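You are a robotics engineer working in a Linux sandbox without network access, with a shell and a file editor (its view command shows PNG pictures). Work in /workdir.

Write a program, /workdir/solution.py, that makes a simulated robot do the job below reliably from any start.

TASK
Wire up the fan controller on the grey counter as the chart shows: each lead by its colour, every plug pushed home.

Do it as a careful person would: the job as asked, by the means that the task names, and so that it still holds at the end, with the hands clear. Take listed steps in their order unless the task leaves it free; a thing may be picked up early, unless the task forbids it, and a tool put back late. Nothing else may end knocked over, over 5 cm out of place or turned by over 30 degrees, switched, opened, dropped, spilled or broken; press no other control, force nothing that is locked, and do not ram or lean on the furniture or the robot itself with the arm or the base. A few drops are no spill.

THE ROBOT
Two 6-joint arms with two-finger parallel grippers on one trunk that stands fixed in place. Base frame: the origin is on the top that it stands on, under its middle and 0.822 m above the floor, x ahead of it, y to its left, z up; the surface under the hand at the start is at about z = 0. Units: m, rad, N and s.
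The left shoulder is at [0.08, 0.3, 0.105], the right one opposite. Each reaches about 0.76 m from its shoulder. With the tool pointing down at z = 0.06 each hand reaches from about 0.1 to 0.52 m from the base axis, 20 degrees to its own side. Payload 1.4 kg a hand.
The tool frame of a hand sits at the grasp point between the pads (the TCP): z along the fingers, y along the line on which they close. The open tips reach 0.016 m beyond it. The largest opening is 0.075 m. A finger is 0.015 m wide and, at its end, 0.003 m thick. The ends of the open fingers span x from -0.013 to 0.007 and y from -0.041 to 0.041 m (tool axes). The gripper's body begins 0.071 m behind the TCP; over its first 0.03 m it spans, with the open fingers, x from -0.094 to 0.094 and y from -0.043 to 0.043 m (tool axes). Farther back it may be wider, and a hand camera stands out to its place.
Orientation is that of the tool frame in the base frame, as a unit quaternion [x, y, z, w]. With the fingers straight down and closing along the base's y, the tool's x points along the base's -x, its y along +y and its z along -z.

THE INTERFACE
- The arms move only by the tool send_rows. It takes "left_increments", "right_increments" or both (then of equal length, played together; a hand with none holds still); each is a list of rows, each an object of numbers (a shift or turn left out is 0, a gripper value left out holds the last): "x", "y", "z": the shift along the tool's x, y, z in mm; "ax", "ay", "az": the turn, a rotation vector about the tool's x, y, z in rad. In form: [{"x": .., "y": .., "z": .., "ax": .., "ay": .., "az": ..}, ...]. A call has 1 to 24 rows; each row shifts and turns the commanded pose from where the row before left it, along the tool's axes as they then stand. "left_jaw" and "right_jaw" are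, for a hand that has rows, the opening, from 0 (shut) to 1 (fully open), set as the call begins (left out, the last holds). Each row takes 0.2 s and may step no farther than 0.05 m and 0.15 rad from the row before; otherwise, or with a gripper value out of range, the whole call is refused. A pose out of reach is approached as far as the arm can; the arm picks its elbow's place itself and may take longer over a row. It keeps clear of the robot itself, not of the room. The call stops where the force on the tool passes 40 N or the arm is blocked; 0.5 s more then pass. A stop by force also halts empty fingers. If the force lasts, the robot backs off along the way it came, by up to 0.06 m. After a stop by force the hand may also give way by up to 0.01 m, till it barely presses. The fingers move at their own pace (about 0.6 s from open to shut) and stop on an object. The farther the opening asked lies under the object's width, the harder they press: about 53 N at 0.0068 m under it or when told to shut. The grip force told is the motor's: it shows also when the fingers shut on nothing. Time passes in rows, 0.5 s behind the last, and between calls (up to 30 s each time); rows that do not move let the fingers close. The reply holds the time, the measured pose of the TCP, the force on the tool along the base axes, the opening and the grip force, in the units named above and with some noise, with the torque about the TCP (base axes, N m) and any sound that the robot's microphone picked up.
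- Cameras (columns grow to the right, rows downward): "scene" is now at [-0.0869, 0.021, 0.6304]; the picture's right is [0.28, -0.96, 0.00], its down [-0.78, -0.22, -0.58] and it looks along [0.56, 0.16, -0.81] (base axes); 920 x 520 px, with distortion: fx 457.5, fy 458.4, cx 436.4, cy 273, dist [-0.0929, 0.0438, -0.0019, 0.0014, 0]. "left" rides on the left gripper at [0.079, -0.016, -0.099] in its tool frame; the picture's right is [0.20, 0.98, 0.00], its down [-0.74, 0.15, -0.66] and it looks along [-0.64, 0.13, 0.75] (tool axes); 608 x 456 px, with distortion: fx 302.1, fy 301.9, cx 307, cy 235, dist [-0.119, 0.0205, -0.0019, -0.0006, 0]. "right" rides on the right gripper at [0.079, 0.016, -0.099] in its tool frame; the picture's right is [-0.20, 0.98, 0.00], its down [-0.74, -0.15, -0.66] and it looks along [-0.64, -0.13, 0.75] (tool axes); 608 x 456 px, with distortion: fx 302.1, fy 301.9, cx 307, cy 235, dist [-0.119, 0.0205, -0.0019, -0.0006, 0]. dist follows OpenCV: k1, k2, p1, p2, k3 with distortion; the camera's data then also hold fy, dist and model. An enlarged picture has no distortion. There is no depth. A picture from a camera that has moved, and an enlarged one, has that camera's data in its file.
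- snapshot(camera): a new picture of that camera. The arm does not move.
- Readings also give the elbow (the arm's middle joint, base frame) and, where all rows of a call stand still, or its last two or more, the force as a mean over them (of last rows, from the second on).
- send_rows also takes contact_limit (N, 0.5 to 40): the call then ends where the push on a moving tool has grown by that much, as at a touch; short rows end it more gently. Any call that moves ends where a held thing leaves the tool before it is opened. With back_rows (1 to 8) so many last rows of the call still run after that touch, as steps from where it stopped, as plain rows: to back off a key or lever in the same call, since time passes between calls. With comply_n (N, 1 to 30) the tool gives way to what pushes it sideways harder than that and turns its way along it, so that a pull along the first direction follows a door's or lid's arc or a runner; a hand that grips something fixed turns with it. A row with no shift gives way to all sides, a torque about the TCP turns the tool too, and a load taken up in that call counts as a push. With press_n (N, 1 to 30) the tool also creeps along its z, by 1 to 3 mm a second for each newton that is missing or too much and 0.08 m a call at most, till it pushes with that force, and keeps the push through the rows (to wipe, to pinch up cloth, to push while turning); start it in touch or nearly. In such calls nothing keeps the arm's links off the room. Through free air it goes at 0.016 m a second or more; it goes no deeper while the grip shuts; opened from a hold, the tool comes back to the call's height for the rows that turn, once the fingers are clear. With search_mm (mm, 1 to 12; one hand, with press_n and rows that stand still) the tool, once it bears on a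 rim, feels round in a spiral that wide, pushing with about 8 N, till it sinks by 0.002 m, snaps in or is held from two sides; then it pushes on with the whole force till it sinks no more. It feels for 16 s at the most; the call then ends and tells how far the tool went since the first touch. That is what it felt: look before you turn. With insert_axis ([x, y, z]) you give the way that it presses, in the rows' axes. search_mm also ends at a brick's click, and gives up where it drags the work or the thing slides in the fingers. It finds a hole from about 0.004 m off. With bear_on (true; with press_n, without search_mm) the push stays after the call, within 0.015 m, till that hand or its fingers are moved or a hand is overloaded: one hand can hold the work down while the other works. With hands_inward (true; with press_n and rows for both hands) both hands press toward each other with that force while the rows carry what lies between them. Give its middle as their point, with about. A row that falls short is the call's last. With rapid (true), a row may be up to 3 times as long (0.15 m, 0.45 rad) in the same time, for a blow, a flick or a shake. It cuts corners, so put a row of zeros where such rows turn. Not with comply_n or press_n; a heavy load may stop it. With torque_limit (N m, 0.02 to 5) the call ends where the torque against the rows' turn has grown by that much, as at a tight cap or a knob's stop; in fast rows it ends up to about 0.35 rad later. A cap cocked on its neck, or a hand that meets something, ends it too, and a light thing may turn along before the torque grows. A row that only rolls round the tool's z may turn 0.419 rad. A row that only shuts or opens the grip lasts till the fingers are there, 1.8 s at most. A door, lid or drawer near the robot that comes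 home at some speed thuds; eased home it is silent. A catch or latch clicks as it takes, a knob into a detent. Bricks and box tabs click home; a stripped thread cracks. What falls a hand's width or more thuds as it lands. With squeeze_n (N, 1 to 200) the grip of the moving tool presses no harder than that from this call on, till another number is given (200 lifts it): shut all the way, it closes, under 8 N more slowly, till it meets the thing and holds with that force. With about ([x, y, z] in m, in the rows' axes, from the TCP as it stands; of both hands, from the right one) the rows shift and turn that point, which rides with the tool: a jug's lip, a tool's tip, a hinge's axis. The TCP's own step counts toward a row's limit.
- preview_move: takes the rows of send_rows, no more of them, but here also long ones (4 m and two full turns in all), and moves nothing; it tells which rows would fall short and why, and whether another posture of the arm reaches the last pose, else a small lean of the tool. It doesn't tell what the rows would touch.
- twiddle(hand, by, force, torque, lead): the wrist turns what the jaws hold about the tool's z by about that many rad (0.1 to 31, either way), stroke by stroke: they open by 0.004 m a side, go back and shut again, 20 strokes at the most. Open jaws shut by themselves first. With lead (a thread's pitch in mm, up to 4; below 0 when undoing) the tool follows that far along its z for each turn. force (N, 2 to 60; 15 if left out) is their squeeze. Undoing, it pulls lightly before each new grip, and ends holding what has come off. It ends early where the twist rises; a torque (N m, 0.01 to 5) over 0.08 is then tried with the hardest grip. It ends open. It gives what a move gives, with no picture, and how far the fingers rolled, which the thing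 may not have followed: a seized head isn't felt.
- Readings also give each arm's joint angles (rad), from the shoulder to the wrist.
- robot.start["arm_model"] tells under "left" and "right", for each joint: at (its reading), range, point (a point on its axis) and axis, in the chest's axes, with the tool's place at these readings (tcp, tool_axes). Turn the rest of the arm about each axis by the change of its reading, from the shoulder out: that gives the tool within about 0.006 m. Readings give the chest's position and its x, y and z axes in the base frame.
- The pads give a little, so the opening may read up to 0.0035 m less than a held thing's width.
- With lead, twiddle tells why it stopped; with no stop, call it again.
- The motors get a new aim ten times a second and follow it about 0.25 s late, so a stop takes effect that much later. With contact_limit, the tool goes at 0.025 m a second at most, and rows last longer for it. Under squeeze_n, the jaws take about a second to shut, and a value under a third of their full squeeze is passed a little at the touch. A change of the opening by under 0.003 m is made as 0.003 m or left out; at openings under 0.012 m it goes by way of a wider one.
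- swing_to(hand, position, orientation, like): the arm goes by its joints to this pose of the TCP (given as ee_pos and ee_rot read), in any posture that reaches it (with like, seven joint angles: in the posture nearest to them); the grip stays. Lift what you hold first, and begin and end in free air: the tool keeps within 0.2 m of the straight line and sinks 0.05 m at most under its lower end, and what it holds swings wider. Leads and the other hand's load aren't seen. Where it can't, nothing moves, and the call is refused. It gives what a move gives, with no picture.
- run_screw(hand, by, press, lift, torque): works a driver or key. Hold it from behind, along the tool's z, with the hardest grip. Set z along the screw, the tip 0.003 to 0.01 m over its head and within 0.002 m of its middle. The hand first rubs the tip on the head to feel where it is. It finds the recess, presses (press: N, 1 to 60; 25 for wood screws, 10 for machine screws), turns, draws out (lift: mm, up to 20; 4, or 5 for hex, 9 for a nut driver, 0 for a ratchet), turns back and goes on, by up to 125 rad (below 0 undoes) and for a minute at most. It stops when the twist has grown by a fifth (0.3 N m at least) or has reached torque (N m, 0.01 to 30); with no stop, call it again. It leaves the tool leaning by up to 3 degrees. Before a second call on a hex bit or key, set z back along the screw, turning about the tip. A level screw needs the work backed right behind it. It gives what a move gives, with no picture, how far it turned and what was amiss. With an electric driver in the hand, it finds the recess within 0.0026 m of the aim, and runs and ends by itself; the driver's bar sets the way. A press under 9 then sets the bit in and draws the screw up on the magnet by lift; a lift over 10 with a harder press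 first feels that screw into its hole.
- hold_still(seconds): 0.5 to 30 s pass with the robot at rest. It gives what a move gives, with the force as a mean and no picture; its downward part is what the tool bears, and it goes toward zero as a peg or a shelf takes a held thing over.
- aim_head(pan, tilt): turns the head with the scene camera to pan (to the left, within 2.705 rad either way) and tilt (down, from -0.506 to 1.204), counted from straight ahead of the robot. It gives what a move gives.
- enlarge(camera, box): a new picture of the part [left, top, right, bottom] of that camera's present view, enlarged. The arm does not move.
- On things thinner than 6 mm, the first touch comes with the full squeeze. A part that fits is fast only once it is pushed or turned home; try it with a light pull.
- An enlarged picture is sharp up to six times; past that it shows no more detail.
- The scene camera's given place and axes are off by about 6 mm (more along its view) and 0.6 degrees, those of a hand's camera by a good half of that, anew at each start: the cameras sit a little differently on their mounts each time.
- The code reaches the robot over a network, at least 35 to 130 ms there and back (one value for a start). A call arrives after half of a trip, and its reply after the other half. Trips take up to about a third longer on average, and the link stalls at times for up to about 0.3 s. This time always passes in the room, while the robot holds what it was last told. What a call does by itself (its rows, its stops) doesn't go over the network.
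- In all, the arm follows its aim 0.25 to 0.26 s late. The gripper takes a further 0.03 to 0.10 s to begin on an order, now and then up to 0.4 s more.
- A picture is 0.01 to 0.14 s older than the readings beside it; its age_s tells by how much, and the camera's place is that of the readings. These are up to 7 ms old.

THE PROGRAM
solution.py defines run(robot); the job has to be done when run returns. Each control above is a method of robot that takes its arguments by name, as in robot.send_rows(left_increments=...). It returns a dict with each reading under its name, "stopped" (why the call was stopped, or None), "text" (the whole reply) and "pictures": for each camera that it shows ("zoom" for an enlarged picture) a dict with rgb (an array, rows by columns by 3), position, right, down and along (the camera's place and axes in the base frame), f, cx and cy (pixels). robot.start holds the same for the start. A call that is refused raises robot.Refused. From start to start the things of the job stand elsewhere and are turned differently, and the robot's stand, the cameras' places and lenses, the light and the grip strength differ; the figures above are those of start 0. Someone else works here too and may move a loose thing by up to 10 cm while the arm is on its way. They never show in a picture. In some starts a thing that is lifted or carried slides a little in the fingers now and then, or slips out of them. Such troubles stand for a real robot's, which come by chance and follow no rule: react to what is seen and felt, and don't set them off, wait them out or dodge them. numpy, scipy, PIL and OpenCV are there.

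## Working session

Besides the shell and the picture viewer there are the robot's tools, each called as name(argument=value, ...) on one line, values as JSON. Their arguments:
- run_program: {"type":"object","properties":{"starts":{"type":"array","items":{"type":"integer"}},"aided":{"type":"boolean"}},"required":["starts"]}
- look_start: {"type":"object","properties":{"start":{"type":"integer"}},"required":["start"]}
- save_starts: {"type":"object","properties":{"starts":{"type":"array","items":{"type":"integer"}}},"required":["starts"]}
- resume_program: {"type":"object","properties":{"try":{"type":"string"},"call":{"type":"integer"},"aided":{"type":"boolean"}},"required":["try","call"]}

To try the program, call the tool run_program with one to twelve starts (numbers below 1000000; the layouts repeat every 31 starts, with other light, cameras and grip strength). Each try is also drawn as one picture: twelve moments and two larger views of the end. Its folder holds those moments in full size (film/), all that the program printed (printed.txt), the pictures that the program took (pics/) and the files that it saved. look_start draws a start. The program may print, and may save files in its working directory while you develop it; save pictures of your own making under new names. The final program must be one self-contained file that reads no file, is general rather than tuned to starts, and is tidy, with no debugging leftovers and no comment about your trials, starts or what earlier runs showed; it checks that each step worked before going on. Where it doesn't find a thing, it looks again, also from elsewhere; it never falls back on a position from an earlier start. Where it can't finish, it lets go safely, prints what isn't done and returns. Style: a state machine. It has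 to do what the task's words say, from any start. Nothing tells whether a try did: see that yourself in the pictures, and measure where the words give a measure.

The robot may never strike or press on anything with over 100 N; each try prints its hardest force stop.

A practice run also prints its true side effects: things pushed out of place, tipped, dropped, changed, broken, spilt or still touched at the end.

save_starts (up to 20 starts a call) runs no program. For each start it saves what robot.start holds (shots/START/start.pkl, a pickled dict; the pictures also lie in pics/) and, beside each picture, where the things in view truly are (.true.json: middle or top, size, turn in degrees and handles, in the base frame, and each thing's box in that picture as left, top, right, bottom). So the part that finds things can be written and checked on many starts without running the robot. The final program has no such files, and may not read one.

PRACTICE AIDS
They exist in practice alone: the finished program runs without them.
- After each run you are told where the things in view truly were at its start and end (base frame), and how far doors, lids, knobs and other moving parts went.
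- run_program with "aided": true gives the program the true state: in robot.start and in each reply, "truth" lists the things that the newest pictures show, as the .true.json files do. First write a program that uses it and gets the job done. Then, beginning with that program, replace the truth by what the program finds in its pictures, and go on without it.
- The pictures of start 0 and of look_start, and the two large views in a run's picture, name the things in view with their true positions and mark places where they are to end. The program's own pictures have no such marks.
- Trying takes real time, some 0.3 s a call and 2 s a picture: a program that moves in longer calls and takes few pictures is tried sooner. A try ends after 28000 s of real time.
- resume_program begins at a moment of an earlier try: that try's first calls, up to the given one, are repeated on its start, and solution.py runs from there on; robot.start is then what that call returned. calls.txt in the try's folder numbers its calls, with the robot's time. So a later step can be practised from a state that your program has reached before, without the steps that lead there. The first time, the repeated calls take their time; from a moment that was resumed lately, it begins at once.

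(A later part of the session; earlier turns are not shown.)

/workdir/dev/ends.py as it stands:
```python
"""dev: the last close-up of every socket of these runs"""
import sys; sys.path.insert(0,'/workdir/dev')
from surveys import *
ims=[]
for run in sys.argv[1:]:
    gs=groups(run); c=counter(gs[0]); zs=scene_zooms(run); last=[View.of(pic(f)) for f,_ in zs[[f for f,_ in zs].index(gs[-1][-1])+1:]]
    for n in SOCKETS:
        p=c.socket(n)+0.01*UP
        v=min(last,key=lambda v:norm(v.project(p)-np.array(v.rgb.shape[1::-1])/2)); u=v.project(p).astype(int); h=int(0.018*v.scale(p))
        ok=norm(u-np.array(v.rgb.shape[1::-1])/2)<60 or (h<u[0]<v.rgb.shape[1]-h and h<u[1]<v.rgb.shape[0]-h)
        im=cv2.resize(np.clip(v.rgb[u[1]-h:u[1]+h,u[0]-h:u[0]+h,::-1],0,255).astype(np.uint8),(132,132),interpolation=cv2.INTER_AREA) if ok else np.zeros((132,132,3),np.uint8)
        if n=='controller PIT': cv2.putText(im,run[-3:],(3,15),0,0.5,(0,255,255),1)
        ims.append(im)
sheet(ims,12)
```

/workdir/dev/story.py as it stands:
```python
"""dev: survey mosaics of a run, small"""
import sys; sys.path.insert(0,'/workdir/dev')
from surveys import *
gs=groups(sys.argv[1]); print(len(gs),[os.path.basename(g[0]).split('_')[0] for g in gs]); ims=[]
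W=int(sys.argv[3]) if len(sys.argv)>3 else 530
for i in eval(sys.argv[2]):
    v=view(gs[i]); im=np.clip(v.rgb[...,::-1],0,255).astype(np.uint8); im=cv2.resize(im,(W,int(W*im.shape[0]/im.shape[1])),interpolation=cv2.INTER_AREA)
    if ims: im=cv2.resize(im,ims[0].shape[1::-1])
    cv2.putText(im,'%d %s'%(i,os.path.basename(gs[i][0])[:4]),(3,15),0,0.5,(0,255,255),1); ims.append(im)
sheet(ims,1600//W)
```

```bash
cd /workdir
python dev/ends.py 077_start271 077_start276 077_start274 077_start277 077_start270; head -20 runs/077_start268/printed.txt; python - <<'E'
import cv2
im=cv2.imread('/workdir/view/m0.png'); cv2.imwrite('/workdir/view/m1.png',im)
E
python dev/story.py 077_start268 "range(9,21)" 400 | cut -c1-300
```

```text
white lead, controller ALARM: the fingers missed the plug
white lead, controller ALARM: the plug is not where the hand can take it
white lead, controller ALARM: the plug is not where the hand can take it
white lead, controller ALARM: the hand cannot get to the lead
white lead, controller ALARM: the hand cannot get to the lead
white lead, controller ALARM: the plug is not where the hand can take it
white lead, controller ALARM: the plug is not where the hand can take it
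white lead, controller ALARM: the plug is not where the hand can take it
green lead, controller MEAT: the plug is not where it was
green lead, controller MEAT: the plug is not where it was
green lead, controller MEAT: the plug is not where it was
green lead, controller MEAT: the plug is not where it was
green lead, hub MEAT: the plug is not where it was
green lead, hub MEAT: the plug is not where it was
green lead, hub MEAT: the plug is not where it was
green lead, hub MEAT: the plug is not where it was
green lead, hub MEAT: the plug is not where it was
yellow lead, controller PIT: the plug is not where it was
yellow lead, controller PIT: the plug is not where it was
yellow lead, controller PIT: the plug is not where it was
84 ['017', '033', '074', '112', '116', '156', '244', '331', '407', '494', '533', '589', '646', '706', '765', '822', '878', '934', '971', '1055', '1135', '1155', '1196', '1214', '1231', '1271', '1291', '1390', '1410', '1429', '1469', '1490', '1512', '1533', '1572', '1592', '1611', '1632', '1653', '16
```

View /workdir/view/m1.png

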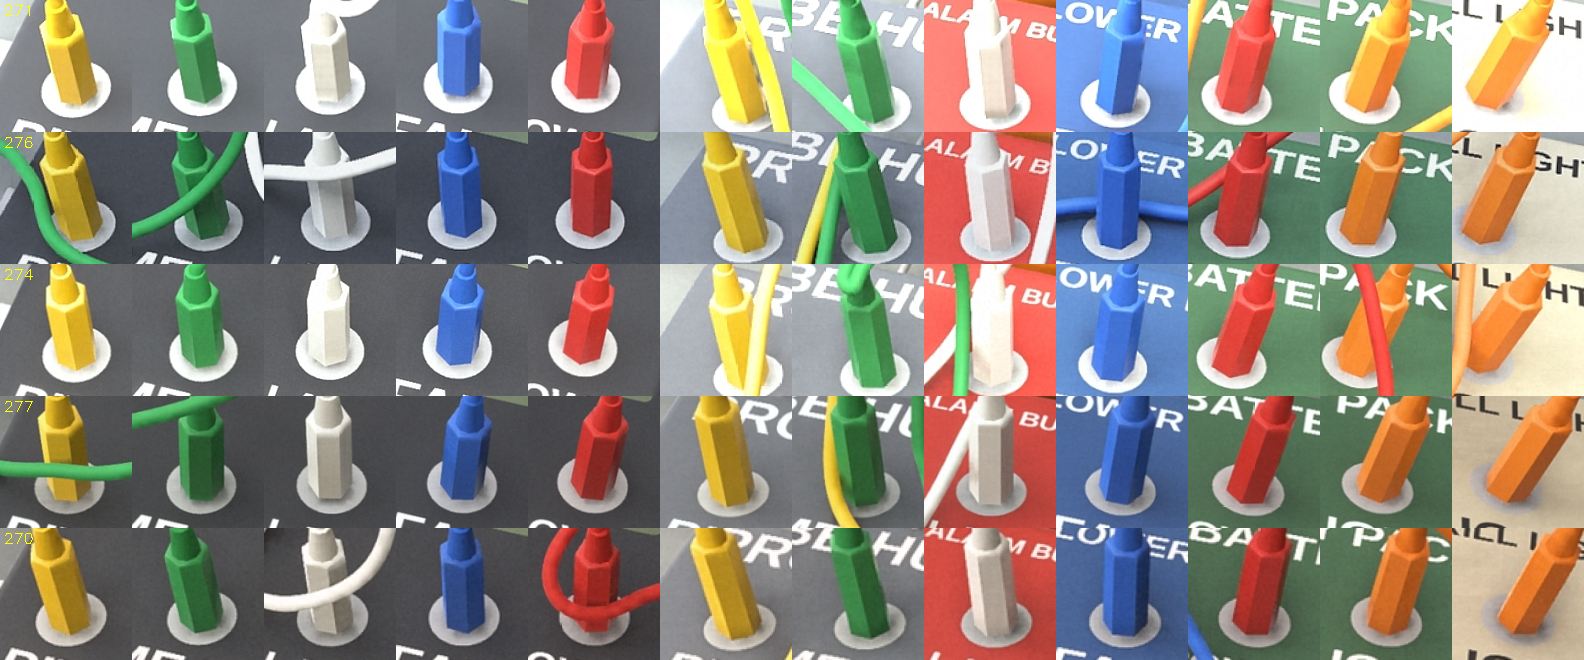

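View /workdir/view/m0.png

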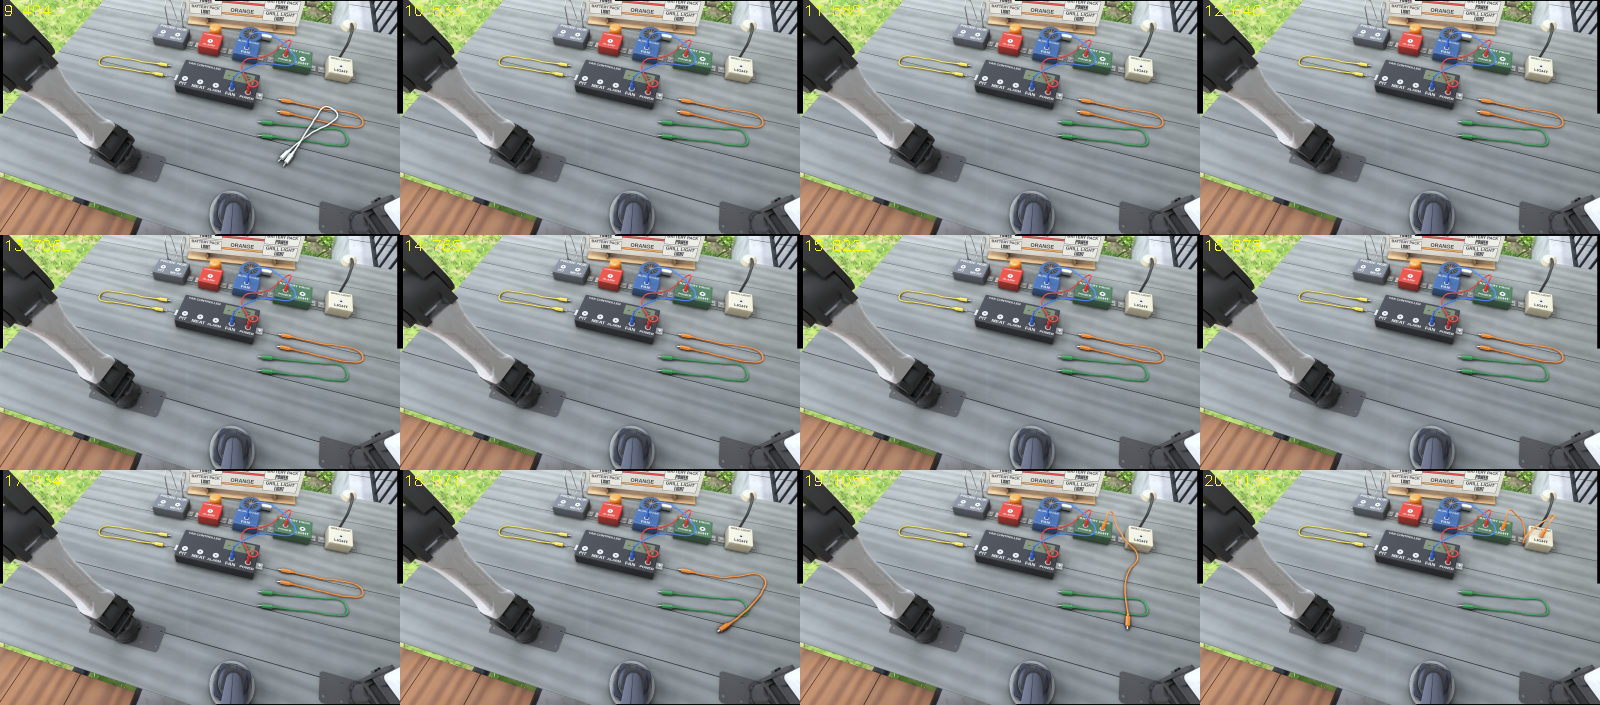

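```bash
cd /workdir; ls runs/077_start268 | head; ls runs/077_start268/pics | sed -n 1,5p; ls runs/077_start268/pics | grep png | awk -F_ '$1>=470 && $1<=600' | tr '\n' ' '; echo; sed -n 470,530p runs/077_start268/calls.txt | cut -c1-170
```

```text
calls.txt
film
film.png
pics
printed.txt
solution.py
000_left.json
000_left.png
000_right.json
000_right.png
000_scene.json
474_zoom.png 479_zoom.png 488_zoom.png 494_zoom.png 495_zoom.png 496_zoom.png 497_zoom.png 498_zoom.png 499_zoom.png 500_zoom.png 501_zoom.png 504_zoom.png 507_zoom.png 512_zoom.png 518_zoom.png 525_zoom.png 533_zoom.png 534_zoom.png 535_zoom.png 536_zoom.png 537_zoom.png 538_zoom.png 539_zoom.png 540_zoom.png 543_zoom.png 544_zoom.png 545_zoom.png 546_zoom.png 551_zoom.png 552_zoom.png 553_zoom.png 554_zoom.png 559_zoom.png 560_zoom.png 561_zoom.png 562_zoom.png 564_zoom.png 565_zoom.png 566_zoom.png 567_zoom.png 572_zoom.png 573_zoom.png 574_zoom.png 575_zoom.png 582_zoom.png 584_zoom.png 589_zoom.png 590_zoom.png 591_zoom.png 592_zoom.png 593_zoom.png 594_zoom.png 595_zoom.png 596_zoom.png 600_zoom.png 
470 630.0 s send_rows
471 631.4 s send_rows
472 632.4 s send_rows
473 633.2 s send_rows
474 633.3 s enlarge
475 635.1 s send_rows
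476 636.5 s send_rows
477 637.4 s send_rows
478 638.2 s send_rows
479 639.0 s send_rows
480 639.8 s send_rows
481 639.8 s enlarge
482 647.1 s send_rows
483 648.5 s send_rows
484 650.1 s send_rows
485 655.5 s send_rows
486 657.9 s send_rows
487 658.8 s swing_to
488 658.8 s enlarge
489 658.9 s enlarge
490 659.0 s enlarge
491 659.1 s enlarge
492 659.5 s enlarge
493 659.6 s enlarge
494 659.7 s enlarge
495 659.8 s enlarge
496 668.4 s send_rows
497 670.4 s send_rows
498 670.4 s enlarge
499 670.5 s enlarge
500 670.6 s enlarge
501 670.7 s enlarge
502 679.8 s send_rows
503 681.4 s send_rows
504 682.2 s swing_to
505 687.0 s send_rows
506 687.1 s enlarge
507 687.2 s enlarge
508 687.3 s enlarge
509 687.4 s enlarge
510 694.1 s send_rows
511 694.9 s swing_to
512 699.9 s send_rows
513 700.0 s enlarge
514 700.1 s enlarge
515 700.2 s enlarge
516 700.3 s enlarge
517 705.2 s send_rows
518 705.3 s enlarge
519 705.3 s enlarge
520 705.4 s enlarge
521 705.5 s enlarge
522 712.5 s send_rows
523 713.3 s swing_to
524 718.7 s send_rows
525 719.9 s send_rows
526 720.0 s enlarge
527 720.1 s enlarge
528 720.2 s enlarge
529 720.3 s enlarge
530 741.5 s send_rows
```

```bash
cd /workdir; cat dev/parts/50_job.py
```

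```text
# --------------------------------------------------------------------------- the job

class Held:
    """A plug in the fingers (tool frame)."""

    def __init__(self, colour, pose, score):
        self.pose, self.score, self.angle = pose, score, pose[3]
        (self.front,), (self.axis,) = held_pose(pose[None])
        self.tip = self.front + PIN_LENGTH[colour] * self.axis
        self.pivot = self.front - (BODY - 0.002) * self.axis
        self.length = norm(self.tip - self.pivot)

    def standoff(self, lean):
        """How far the pivot is from a wall that the plug leans on, by its tip or by its front."""
        return max(self.length * np.sin(lean) + 0.0018, norm(self.front - self.pivot) * np.sin(lean) + CORNER_RADIUS)


@dataclass
class Plan:
    """How a plug is to be taken, and where to lay it down if it cannot go straight to its socket."""
    cost: float
    plug: Plug
    grip: Grip
    rest: Plug = None


@dataclass
class Seating:
    """How a hand stood as it let go of a plug that was home, and what it knew then."""
    arm: Arm
    place: np.ndarray
    axes: np.ndarray
    plan: Plan
    held: Held
    sighting: tuple


def wall_dip(angle):
    """How far a plug's tip goes under a wall's edge: the less, the more easily it rides over if the arm overshoots."""
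    return 0.012 + 0.014 * ramp(angle, 1.05, 1.3)


class Job:
    """The state machine: each state is a method that returns the next one."""

    def __init__(self, robot):
        self.robot = robot
        self.arms = {hand: Arm(robot, hand) for hand in SIDE}
        self.counter = Counter(robot)
        self.attempts, self.hoistings = dict.fromkeys(PIN_LENGTH, 0), dict.fromkeys(PIN_LENGTH, 0)
        self.colour = self.socket = self.other_end = None
        self.planner = self.plan = self.arm = self.held = self.fixture = None
        self.ring = self.ring_radius = self.level = self.stroke = None
        self.grips, self.plugs, self.tries = {}, [], []
        self.seatings, self.raised, self.reseatings = {}, [], dict.fromkeys(SOCKETS, 0)
        self.clearings, self.setbacks = 4, 0
        self.turnings = self.stalls = self.approaches = self.jams = self.sweeps = 0

    def run(self):
        state = self.prepare
        while state and self.setbacks < MOST_SETBACKS + 10:  # the last few are left for letting go
            try:
                state = state()
            except (Setback, self.robot.Refused) as trouble:
                print(f"{self.colour} lead, {self.socket}: {trouble}")
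                state, self.setbacks = self.recover, self.setbacks + 1
        missing = [socket for socket in SOCKETS if socket not in self.counter.seated or socket in self.raised]
        print("Not done: no plug is home in " + ", ".join(missing) if missing else "All twelve plugs are home.")

    # ---- moving about

    def travel(self, place, axes, **options):
        """Takes the working arm to a pose, clear of everything that stands on the way."""
        arm = self.arm
        way = self.counter.route(arm.hand, arm.posture, arm.solve(place, axes), self.held.tip if self.held else PINCH)
        if not arm.follow(way[1:] if arm.parked else way, **options) and (arm.stopped or norm(arm.place - place) > 0.02):
            raise Setback("the arm was stopped on its way")

    def park(self, arm):
        """Takes an arm out of the scene camera's sight; where it falls short, it first backs toward its own side."""
        for count in range(3):
            if arm.parked:
                return
            if count and not arm.stopped:
                arm.shift(np.array([0, 0.04 * SIDE[arm.hand], 0.01]))
            if arm.follow([at_height(arm.hand, arm.posture, max(arm.place[2], 0.24)), PARK[arm.hand]], step=0.045):
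                arm.align(PARK[arm.hand])
                arm.parked = True

    def use(self, arm):
        """Makes this the working arm, with the other one out of its way."""
        for other in self.arms.values():
            if other is not arm:
                self.park(other)
        self.arm = arm

    def hover(self, part, grip, height):
        """Takes the open hand to that height over a plug or cable that it has seen; returns where it will take it."""
        arm, (place, axes) = self.arm, part.grasp(grip)
        above, axes = arm.told[0] + (place - arm.place) * [1, 1, 0], axes @ arm.axes.T @ arm.told[1]
        way = [(above, axes), (above + (place[2] + height - arm.place[2]) * UP, axes)]
        if not arm.play(way, 0.012, rest=1, opening=PICK_OPENING, contact_limit=HOME_FORCE) and not arm.stopped:
            raise Setback("the hand cannot get to the lead")
        return place

    # ---- planning

    def awkwardness(self, plug, grip):
        """What it costs to work at a plug with this grip; infinite where the hand cannot get there."""
        place, axes = plug.grasp(grip)
        for shift in (-0.05 * axes[:, 2], 0.04 * UP, 0):
            if (joints := inverse(grip.hand, place + shift, axes, 0.07)) is None:
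                return np.inf
        room = self.counter.clearance(place, axes)
        if room < -0.008:
            return np.inf
        other = "left" if grip.hand == "right" else "right"
        passing = norm(link_points(other, PARK[other]) - (place - axes @ HAND), axis=1).min()
        cramped = (1.2 * ramp(room, 0.008, -0.002) + 70 * max(-room, 0) + 0.8 * ramp(joints[2], 2.45, 2.65)
                   + 2 * ramp(passing, 0.17, 0.13))
        hidden = plug.centre[2] < 0.03 and self.counter.sight_margin(place + axes @ self.arms[grip.hand].lens.origin,
                                                                     plug.centre + 0.008 * plug.axis) < 0
        return cramped + hidden + 2.4 * abs(grip.roll) + self.counter.intrusion(place, axes)

    def insertions(self, hand, tilts, margin):
        """Cost, heading and tilt of the ways for this arm to work at the present socket, the best first."""
        socket, options = self.counter.socket(self.socket), []
        home = bearing(shoulder(hand) - socket)
        for turn, tilt in product(np.linspace(-0.8, 0.8, 9), tilts):
            axes = tool_axes(home + turn, -tilt)
            place = socket + REACH * UP - axes @ PINCH
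            room = min(self.counter.clearance(place + 0.01 * UP, axes), 0.02)
            if room > margin / 2 and inverse(hand, place + 0.02 * UP - margin * direction(home), axes, 0.1) is not None:
                intrusion = self.counter.intrusion(place, axes, self.socket)
                options.append((0.01 * abs(turn) + 0.06 * tilt + 0.06 * intrusion - room, home + turn, tilt))
        return sorted(options)

    def least_angle(self, hand):
        """The least angle between fingers and plug with which this arm can work at the present socket."""
        return min((tilt for _, _, tilt in self.insertions(hand, INSERT_TILTS, 0.012)), default=INSERT_TILTS[-1])

    def wall(self, hand, angle):
        """The best case wall for standing up a plug held at that angle: a point of its edge, the way in, two tool tilts."""
        counter, options = self.counter, []
        socket, least = counter.socket(self.socket), np.clip(self.least_angle(hand) + 0.14, 0.35, 0.66)
        for (edge, normal), last, skew in product(counter.walls(), np.arange(least, 0.7, 0.1)[:3], (0, 0.3, -0.3)):
            inward, first = direction(bearing(normal) + skew), max(min(angle - EASY_LEAN, STEEPEST_TILT), last)
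            drop, out = 0.036 * np.cos(angle - first), 0.036 * np.sin(angle - first)  # from the pivot to the pin's tip
            height = drop - wall_dip(angle)
            poses = [(edge + up * UP - back * inward - axes @ PIVOT, axes) for up, back, tilt in (
                (0.06, 0.02, first), (drop, 0.006, first), (height, 0.024 + out, first),
                (height, 0.025, first), (0.036 - wall_dip(angle) + WALL_SLIDE, 0.006, last - LAST_LEAN))
                for axes in [tool_axes(bearing(inward), -tilt)]]
            tether = norm(edge - counter.socket(self.other_end)) if self.other_end in counter.seated else 0
            if tether > TETHER or angle - first > GREATEST_LEAN or any(inverse(hand, *pose, 0.08) is None for pose in poses):
                continue
            room = min(counter.clearance(place + 0.004 * UP, axes, 0.012) for place, axes in poses)
            if room > 0.004:
                detour = norm(edge - self.arms[hand].place) + 2 * norm(edge - socket) + 2 * norm(edge - shoulder(hand))
                risk = (2 * abs(skew) + 0.3 * ramp(tether, TETHER - 0.07, TETHER) + ramp(room, 0.011, 0.004)
                        + counter.intrusion(*poses[3]) + 0.5 * counter.intrusion(*poses[3], self.socket))
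                options.append((detour + risk + 1.5 * last, edge, inward, first, last))
        return min(options, key=lambda option: option[0])[1:] if options else None

    def seating_grips(self):
        """The cost of each hand and angle of grip from which a plug can be brought into the present socket."""
        grips, socket = {}, self.counter.socket(self.socket)
        for hand in SIDE:
            if ways := self.insertions(hand, INSERT_TILTS, 0.012):
                crossing = ramp(self.counter.arch_distance(np.linspace(socket, shoulder(hand), 30)).min(), 0.045, 0.035)
                grips |= {(hand, angle): 5 * ways[0][0] + crossing + 0.3 * angle
                          for angle in PICK_ANGLES if self.wall(hand, angle)}
        least = min((cost for (_, angle), cost in grips.items() if angle > np.pi / 2 - PICK_TILT), default=0)
        return {grip: 0.31 + cost - least for grip, cost in grips.items() if cost < least + 0.24}

    def seating_picks(self, plug, rolls):
        """Cost and grip of the ways to take a plug from which it can be seated."""
        return [(cost, Grip(hand, tilt, roll)) for (hand, angle), cost in self.grips.items() for roll in rolls
                if abs(tilt := np.pi / 2 - plug.dip - angle) < PICK_TILT]

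    def spots(self):
        """Places on the open counter that the present lead can reach, and a measure of the clutter there."""
        counter = self.counter
        grid = lattice(np.arange(0.10, 0.50, 0.025), np.arange(-0.35, 0.58, 0.025), [0.006])
        blocks = np.vstack([CASES, TABS, BACKDROP])
        free = (block_distance(counter.to_panel(grid), blocks) > 0.035) & (block_distance(grid, ROBOT_FEET) > 0.04)
        free &= counter.in_sight(grid)
        if self.other_end in counter.seated:
            free &= norm(grid - counter.socket(self.other_end), axis=1) < TETHER - 0.08
        return grid[free], counter.clutter([colour for colour in PIN_LENGTH if colour != self.colour])

    def resting_poses(self, plug):
        """Cost and pose of the ways for a plug to lie, the cheapest first, and how far its cable will turn it back."""
        spots, clutter = self.spots()
        trailing = spots - plug.centre + 0.14 * direction(plug.heading)
        haul = norm(spots - plug.centre, axis=1) + 0.25 * ramp(norm(trailing, axis=1), 0.13, 0.03)
        haul += sum(0.15 * ramp(norm(spots - centre, axis=1), 0.09, 0.03) for centre, _ in self.tries)
        for other in self.plugs[:2]:
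            if norm(other.centre - plug.centre) > 0.02:
                haul += 0.3 * ramp(norm(spots - other.centre, axis=1), 0.12, 0.05)
                haul += 0.2 * ramp(norm(spots - other.centre + 0.07 * other.axis, axis=1), 0.07, 0.03)
        options = []
        for heading in np.radians(np.arange(0, 360, 15)):
            axis, strains = direction(heading), wrap(bearing(trailing.T) - heading)
            crowding = np.max([ramp(clutter(spots + along * axis), 0.02, 0.008)
                               for along in (0.02, 0, -0.02, -0.04)], axis=0)
            costs = haul + 0.08 * abs(strains) + 0.03 * abs(wrap(heading - plug.heading)) + 0.15 * crowding
            options += [(cost, Plug(spot, axis), 0.8 * strain) for cost, spot, strain in zip(costs, spots, strains)]
        return sorted(options, key=lambda option: option[0])

    def ready(self, plug):
        """Whether a hand can easily take a plug that lies like this and seat it."""
        return any(self.awkwardness(plug, grip) < 0.05 for _, grip in self.seating_picks(plug, [0])[::-1])

    def lay_plan(self, plug, grip, poses, cable=None):
        """The cheapest way to lay a plug, taken itself or by its cable, where it can be taken for seating; else None."""
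        for share in (1, 0.6, 0):
            for cost, rest, spring in poses:
                turns = np.linspace(min(share * spring, 0) - 0.3, max(share * spring, 0) + 0.3, 4)
                goal = cable.carried(plug, rest) if cable else rest
                if self.awkwardness(goal, replace(grip, roll=0)) < 0.05 and all(
                        self.ready(Plug(rest.centre, direction(rest.heading + turn))) for turn in turns):
                    return Plan(1.3 - 0.5 * share + cost, cable or plug, grip, goal)
        return None

    def effort(self, part, grip):
        """The cost of taking a plug or a piece of cable with this grip; what has failed at its place costs more."""
        return self.awkwardness(part, grip) + sum(
            0.15 + 0.25 * (grip.hand == other.hand and grip.flipped == other.flipped) + 0.3 * (grip == other)
            for centre, other in self.tries if norm(centre - part.centre) < 0.015)

    def lay_plans(self, plug, poses):
        """The best way for each hand, either way round, to take a plug and lay it in one of these poses."""
        found = []
        for hand, flipped in product(SIDE, (False, True)):
            effort, grip = min(((self.effort(plug, grip := Grip(hand, tilt, roll, flipped)), grip)
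                                for tilt in LAY_TILTS for roll in PICK_ROLLS), key=lambda option: option[0])
            if effort < np.inf and (plan := self.lay_plan(plug, grip, poses)):
                found.append(replace(plan, cost=plan.cost + effort))
        return found

    def plans(self, plug):
        """Ways to get this plug into a hand that can seat it."""
        found = [Plan(cost + self.effort(plug, grip), plug, grip) for cost, grip in self.seating_picks(plug, PICK_ROLLS)]
        if all(plan.cost > 0.9 for plan in found):
            found += self.lay_plans(plug, self.resting_poses(plug))
        if all(plan.cost > 1.7 for plan in found):
            found += self.tug_plans(plug)
        haul = 1.5 * norm(plug.centre - self.counter.socket(self.socket))
        return [replace(plan, cost=plan.cost + haul) for plan in found if plan.cost < np.inf]

    def twin(self, plug):
        """The other plug of a lead that is loose at both ends."""
        return max(self.plugs[:2], key=lambda other: norm(other.centre - plug.centre))

    def leaves_well(self, plug):
        """Whether a lead's other plug will stay where it can be taken, while this one goes to the present socket."""
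        other = self.twin(plug)
        far = self.socket.startswith("controller") and norm(other.centre - self.counter.socket(self.socket)) > 0.22
        clinging = self.planner == self.spread_plans
< truncated lines 263-591 >
...view = arm.look_at(cable.centre, 300)
            mask = view.colour_map(self.colour, arm.grey * np.median(view.rgb) / arm.grey.mean())
            if pieces := [(centre, axis) for centre, axis in find_cable(view, mask, cable.centre, reach)
                          if abs(axis @ cable.axis) > 0.8]:
                centre, axis = min(pieces, key=lambda piece: norm(piece[0] - cable.centre))
                along = np.clip((cable.centre - centre) @ axis, -0.007, 0.007)
                cable = Cable(centre + along * axis, axis * np.sign(axis @ cable.axis))
            place = self.hover(cable, grip, height)
        arm.lower(place - 0.016 * UP)  # till the fingers' ends bear on the counter
        arm.grip(0, squeeze_n=CABLE_GRIP)
        if not 0.0008 < arm.opening < 0.0045:
            raise Setback("the fingers missed the cable, or took another with it")
        arm.rise(0.04)
        return self.hoist if self.planner == self.hoist_plans else self.lay_down

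    def hoist(self):
        """Lifts the lead by its middle till other leads have slid off its ends, and lays it out again on top of them."""
        arm, cable = self.arm, self.plan.plug
        self.hoistings[self.colour] += 1  # a hoist counts double, a missed grip single
        start, (place, axes) = arm.posture, arm.told
        up = (LEAD_LENGTH - 0.02 - self.shorter_end(cable)) * UP
        out = 0.9 * (np.mean([plug.centre for plug in self.plugs[:2]], axis=0) - cable.centre)
        forth = self.plan.rest.centre - cable.centre
        for goals in ([place + rise * up for rise in (0.33, 0.67, 1)],
                      [place + forth + across * out + rise * up
                       for across, rise in ((0.5, 1), (1, 1), (0.9, 0.7), (0.55, 0.5), (0.2, 0.27))]):
            postures = [inverse(arm.hand, goal, axes, 0.05) for goal in goals]
            postures = [moved(arm.hand, start, goal) if joints is None else joints for goal, joints in zip(goals, postures)]
            arm.follow([joints for joints in postures if joints is not None], step=0.015, rest=4)
        return self.lay_down

    def lay_down(self):
        """Puts the plug where a hand can take it for seating."""
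        arm, plan = self.arm, self.plan
        place, axes = plan.rest.grasp(replace(plan.grip, roll=0))
        place = arm.own_place(place)
        self.travel(place + 0.04 * UP, axes)
        arm.lower(place)
        arm.grip(PICK_OPENING)
        arm.rise(0.05)
        return self.survey

    def stand(self):
        """Unless the plug stands upright enough in the fingers, feels for a case's top with it and dips it by the wall."""
        arm, held = self.arm, self.held
        if not (0.010 < held.pose[0] < 0.0295 and abs(held.pose[1] + 0.003) < 0.009):
            raise Setback("the plug sits badly in the fingers")
        self.fixture = self.wall(arm.hand, held.angle)
        upright = self.fixture[3] + 0.2 + 0.05 * self.turnings if self.fixture else np.inf
        if held.angle < min(upright, STEEPEST_TILT + 0.04):
            return self.carry
        self.turnings += 1
        if self.turnings > 5 or not self.fixture or held.pivot[0] < -0.0085 - 0.001 * (self.turnings - 1):
            raise Setback("the plug cannot be stood up in the fingers")
        edge, inward, tilt, _ = self.fixture
        axes, spot = tool_axes(bearing(inward), -tilt), arm.own_place(edge) + 0.014 * inward
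        self.travel(spot + 0.035 * UP - axes @ held.tip, axes)
        arm.steer(held.tip, spot + 0.014 * UP, step=0.008)
        touched = not arm.lower(arm.place - 0.03 * UP)
        place, axes = arm.place, arm.axes
        arm.shift(0.012 * UP, rest=1)
        self.sight_held(held.pose, DOUBT_TAKEN)  # the touch turns it a little
        held = self.held
        if touched:
            spot[2] = (place + axes @ held.tip)[2] + 0.001
        arm.steer(held.tip, spot + 0.008 * UP - 0.034 * inward, step=0.008)
        spot[2] -= wall_dip(held.angle) + 0.004 * max(self.turnings - 2, 0)
        arm.steer(held.tip, spot - 0.034 * inward, step=0.006)
        self.fixture = spot[2], *self.fixture[1:]
        return self.swing

    def swing(self):
        """Leads the hand over the plug's tip in a light grip, so that the wall swings the plug upright."""
        arm, held = self.arm, self.held
        level, inward, first, last = self.fixture
        for count in range(8):
            before = arm.where(held.tip)
            arm.shift(0.007 * inward + np.clip(level - before[2], -0.003, 0.003) * UP,
                      step=0.004, rest=1)
            if count and (arm.where(held.tip) - before) @ inward < 0.003:
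                break
        start, lean = arm.where(held.pivot), np.arcsin(arm.axes @ held.axis @ inward)
        wall = start + held.standoff(lean) * inward + (level - start[2]) * UP
        arm.shift(-0.005 * inward, step=0.004)
        arm.grip(0, squeeze_n=LIGHT_GRIP)
        goal = (last if held.angle - last < GREATEST_SWING else held.angle - PART_SWING) - 0.07 * self.stalls
        tilt = min(goal - LAST_LEAN, first)
        for done, part in pairwise([0, 0.3, 0.55, 0.75, 0.9, 1] + [1] * self.stalls):
            turn = Rotation.from_rotvec((part - done) * (first - tilt) * np.cross(inward, UP)).as_matrix()
            left = lean + part * (goal - tilt - lean)
            height = held.length * np.cos(left) + WALL_SLIDE * min(0.2 + part, 1)
            arm.steer(held.pivot, wall - held.standoff(left) * inward + height * UP, turn, 0.003)
            if not arm.holds_plug():
                break
        arm.grip(0, squeeze_n=FIRM_GRIP)
        arm.shift(-0.012 * inward)
        arm.rise(0.035)
        self.sight_held(held.pose + [0.002, -0.002, 0, goal + 0.05 - held.angle, 0, 0], DOUBT_TAKEN)
        self.stalls += held.angle - self.held.angle < 0.14
        return self.stand

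    def carry(self):
        """Brings the plug over its socket."""
        arm, socket = self.arm, self.counter.socket(self.socket)
        self.ring, self.ring_radius, self.level = arm.own_place(socket), RING_RADIUS, np.eye(3)
        self.jams = 0
        ways = self.insertions(arm.hand, [self.held.angle], 0)
        if not ways:
            raise Setback("the socket is out of reach with this grip")
        for aside, turn in ((0, 0), (0.016, 0), (-0.016, 0), (0, 0.5), (0, -0.5)):
            heading = min((heading for _, heading, _ in ways), key=lambda heading: abs(heading - ways[0][1] - turn))
            axes = tool_axes(heading, -self.held.angle)
            self.travel(self.ring + 0.04 * UP + aside * axes[:, 1] - axes @ self.held.tip, axes)
            arm.settle(-0.012 * UP)
            if self.sight_socket(RING_SOUGHT, 330):
                break
        else:
            raise Setback("the socket is not seen under the plug")
        self.sight_held(self.held.pose, DOUBT_TAKEN / 2)
        arm.offsets.append((socket, self.ring - socket))
        return self.aim

    def aim(self):
        """Brings the pin's tip over the hole and sets the plug straight; corrections shrink where the arm overshoots."""
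        arm, gain, last, resting = self.arm, 1.0, np.zeros(3), self.arm.force[2]
        self.approaches += 1
        if self.approaches > 10:
            raise Setback("the plug does not go in")
        for count in range(8):
            if self.held.angle > STEEPEST_TILT + 0.1:
                return self.stand
            if self.held.angle < INSERT_TILTS[0] - 0.15:
                raise Setback("the plug has folded in the fingers")
            straight = self.lean < 0.025 + 0.004 * count
            if count and straight and self.miss < 0.0007 + 0.0001 * count and -0.007 < self.depth < -0.001:
                break
            turn = np.eye(3) if straight else turn_between(self.axes @ self.held.axis, self.way_in)
            error = self.to_hole + (0.004 if self.depth > -0.018 else 0.008) * UP
            if error @ last < -0.3 * (last @ last):
                gain = max(0.6 * gain, 0.4)
            swing = (np.eye(3) - turn) @ self.axes @ self.held.tip
            arm.settle(gain * error + swing, turn)
            if arm.force[2] - resting > ENTRY_FORCE:
                arm.shift(0.012 * UP, step=0.004, rest=1)
                self.sight_held(self.held.pose, DOUBT_TAKEN)
                return self.carry
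            if not self.sight_socket(RING_KNOWN if count or self.approaches > 1 else RING_NEARED):
                return self.carry
            last = error
        return self.enter

    def enter(self):
        """Lowers the pin into the hole; one that rests on the rim looks sunk too, but sinks no deeper under a push."""
        stroke = self.stroke = Stroke(self.arm, self.held.tip, -self.depth)
        stroke.advance(5, TOUCH_FORCE)
        seen = self.sight_socket(RING_KNOWN)
        before, aside = self.sunk
        if not seen or before > -0.001 and aside < 0.0013:
            stroke.advance(4, max(ENTRY_FORCE, stroke.force + 3))
            seen &= self.sight_socket(RING_KNOWN)
            sunk, aside = self.sunk
            if not seen or stroke.snapped or aside < 0.0015 and sunk > np.clip(before + 0.001, 0.002, 0.005):
                return self.push
        if stroke.touched and self.lean < 0.1:
            self.gauge_ring()
        return self.withdraw

    def push(self):
        """Pushes the plug till it has snapped in or is down on the ring; one that stops just short bears on a cable."""
        stroke = self.stroke
        for _ in range(6):
            firm = stroke.advance(3, GREATEST_FORCE)
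            if firm and (stroke.snapped or self.sight_socket(RING_KNOWN)
                         and self.sunk[0] > PIN_LENGTH[self.colour] - 0.0008 and self.sunk[1] < 0.001):
                return self.confirm
            if firm or not stroke.snapped and self.sight_socket(RING_KNOWN) and self.lean > 0.14:
                break
        self.jams += 1
        sunk, aside = self.sunk
        caught = sunk > max(PIN_LENGTH[self.colour] - 0.0065, 0.005) and aside < 0.001 and self.lean < 0.14
        return self.sweep if caught else self.withdraw

    def confirm(self):
        """Takes the load off the plug; one that springs back out has a cable caught under it."""
        self.stroke.ease()
        self.ring, before = self.arm.place + self.axes @ self.held.front, self.held
        seen = self.sight_socket(RING_KNOWN) and self.held is not before and self.held.score > before.score - 0.2
        short = seen and self.sunk[0] < PIN_LENGTH[self.colour] - 0.0011
        if short and (self.sweeps < 3 or self.attempts[self.colour] < 12):
            return self.sweep
        return self.release

    def sweep(self):
        """Pulls the plug out again and pushes the cables away from the socket with its pin, farther each time."""
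        arm, start, axes = self.arm, self.stroke.start, self.stroke.axes
        self.sweeps += 1
        arm.play([(start + 0.008 * UP, axes)], 0.003, rest=1)
        if self.sweeps > 3:
            raise Setback("a cable stays caught under the plug")
        for turn in np.radians([180, 0, 90, -90]):
            way = direction(bearing(axes[:, 0]) + turn)
            reach = max(reach for reach in np.arange(0, 0.021 + 0.015 * self.sweeps, 0.005) if not reach
                        or self.counter.clearance(start + reach * way + 0.006 * UP, axes, 0.012) > 0.008)
            if reach > 0.015:
                arm.play([(start + 0.005 * way - 0.001 * UP, axes), (start + reach * way - 0.003 * UP, axes)], 0.005)
                arm.play([(start + 0.004 * UP, axes)], 0.01)
        arm.play([(start + 0.025 * UP, axes)], 0.01)
        self.sight_held(self.held.pose, DOUBT_TAKEN)
        return self.carry

    def withdraw(self):
        """Lifts the pin off the socket; after a jam, high enough for a fresh look at the whole plug."""
        arm, stroke = self.arm, self.stroke
        jammed = self.sunk[0] > 0.004 or self.lean > 0.1
        for rise in (0.014, 0.024) if jammed else (0.001, 0.008, 0.014):
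            arm.play([(stroke.start + rise * UP, stroke.axes)], 0.003, rest=2)
            if self.sight_socket(*(RING_SOUGHT, 280) if jammed else (RING_KNOWN,)) and self.depth < -0.002:
                break
        if jammed:
            self.sight_held(self.held.pose, DOUBT_TAKEN)
        return self.aim

    def release(self):
        """Lets go of a plug that is home."""
        arm = self.arm
        self.counter.seated[self.socket] = self.colour
        self.seatings[self.socket] = Seating(arm, arm.place, self.stroke.axes, self.plan, self.held,
                                             (self.ring, self.ring_radius, self.level))
        self.tries.clear()
        arm.grip(PICK_OPENING)
        arm.shift(-0.08 * arm.axes[:, 2], step=0.01, contact_limit=5)
        return self.survey

    def reseat(self):
        """Takes hold of a plug that has been drawn partly out, just as the hand let go of it, to push it home again."""
        print(f"The plug in {self.socket} stands high.")
        was = self.seatings[self.socket]
        arm, self.plan, self.held = was.arm, was.plan, None
        self.reseatings[self.socket] += 1
        self.use(arm)
        self.travel(was.place - 0.06 * was.axes[:, 2], was.axes, opening=WIDE_OPENING)
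        resting = arm.force[2]
        for back in (0.045, 0.033, 0.022, 0.011, 0, 0):
            arm.steer(np.zeros(3), was.place + 0.003 * UP - back * was.axes[:, 2])
            if arm.force[2] - resting > ENTRY_FORCE:
                raise Setback("the fingers do not get down round the plug")
        arm.grip(0, squeeze_n=FIRM_GRIP)
        if not arm.holds_plug():
            raise Setback("the fingers missed the plug")
        del self.counter.seated[self.socket]
        self.held, (self.ring, self.ring_radius, self.level) = was.held, was.sighting
        self.sight_held(was.held.pose, DOUBT_TAKEN)
        self.turnings = self.stalls = self.approaches = self.jams = self.sweeps = 0
        self.stroke = Stroke(arm, self.held.tip, 0.001, PIN_LENGTH[self.colour])
        return self.push

    def recover(self):
        """Lifts the hand clear; a plug that it still holds goes back on the open counter."""
        arm, plan = self.arm, self.plan
        if not arm or arm.parked:
            return self.survey if self.counter.fixed_colours else self.prepare
        if arm.holds_plug() and not plan.rest:
            arm.grip(0, squeeze_n=FIRM_GRIP)
            arm.rise(0.04, 0.005)
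            here = Plug(arm.place * [1, 1, 0], direction(bearing(arm.axes[:, 0])))
            self.plan = self.lay_plan(here, Grip(arm.hand, 0.55), self.resting_poses(here))
            if self.plan:
                return self.lay_down
        arm.grip(PICK_OPENING, squeeze_n=FIRM_GRIP)
        arm.rise(0.04)
        return self.survey

    def finish(self):
        """Leaves both hands open and clear of the work."""
        for arm in self.arms.values():
            self.park(arm)
        return None


def run(robot):
    Job(robot).run()
```

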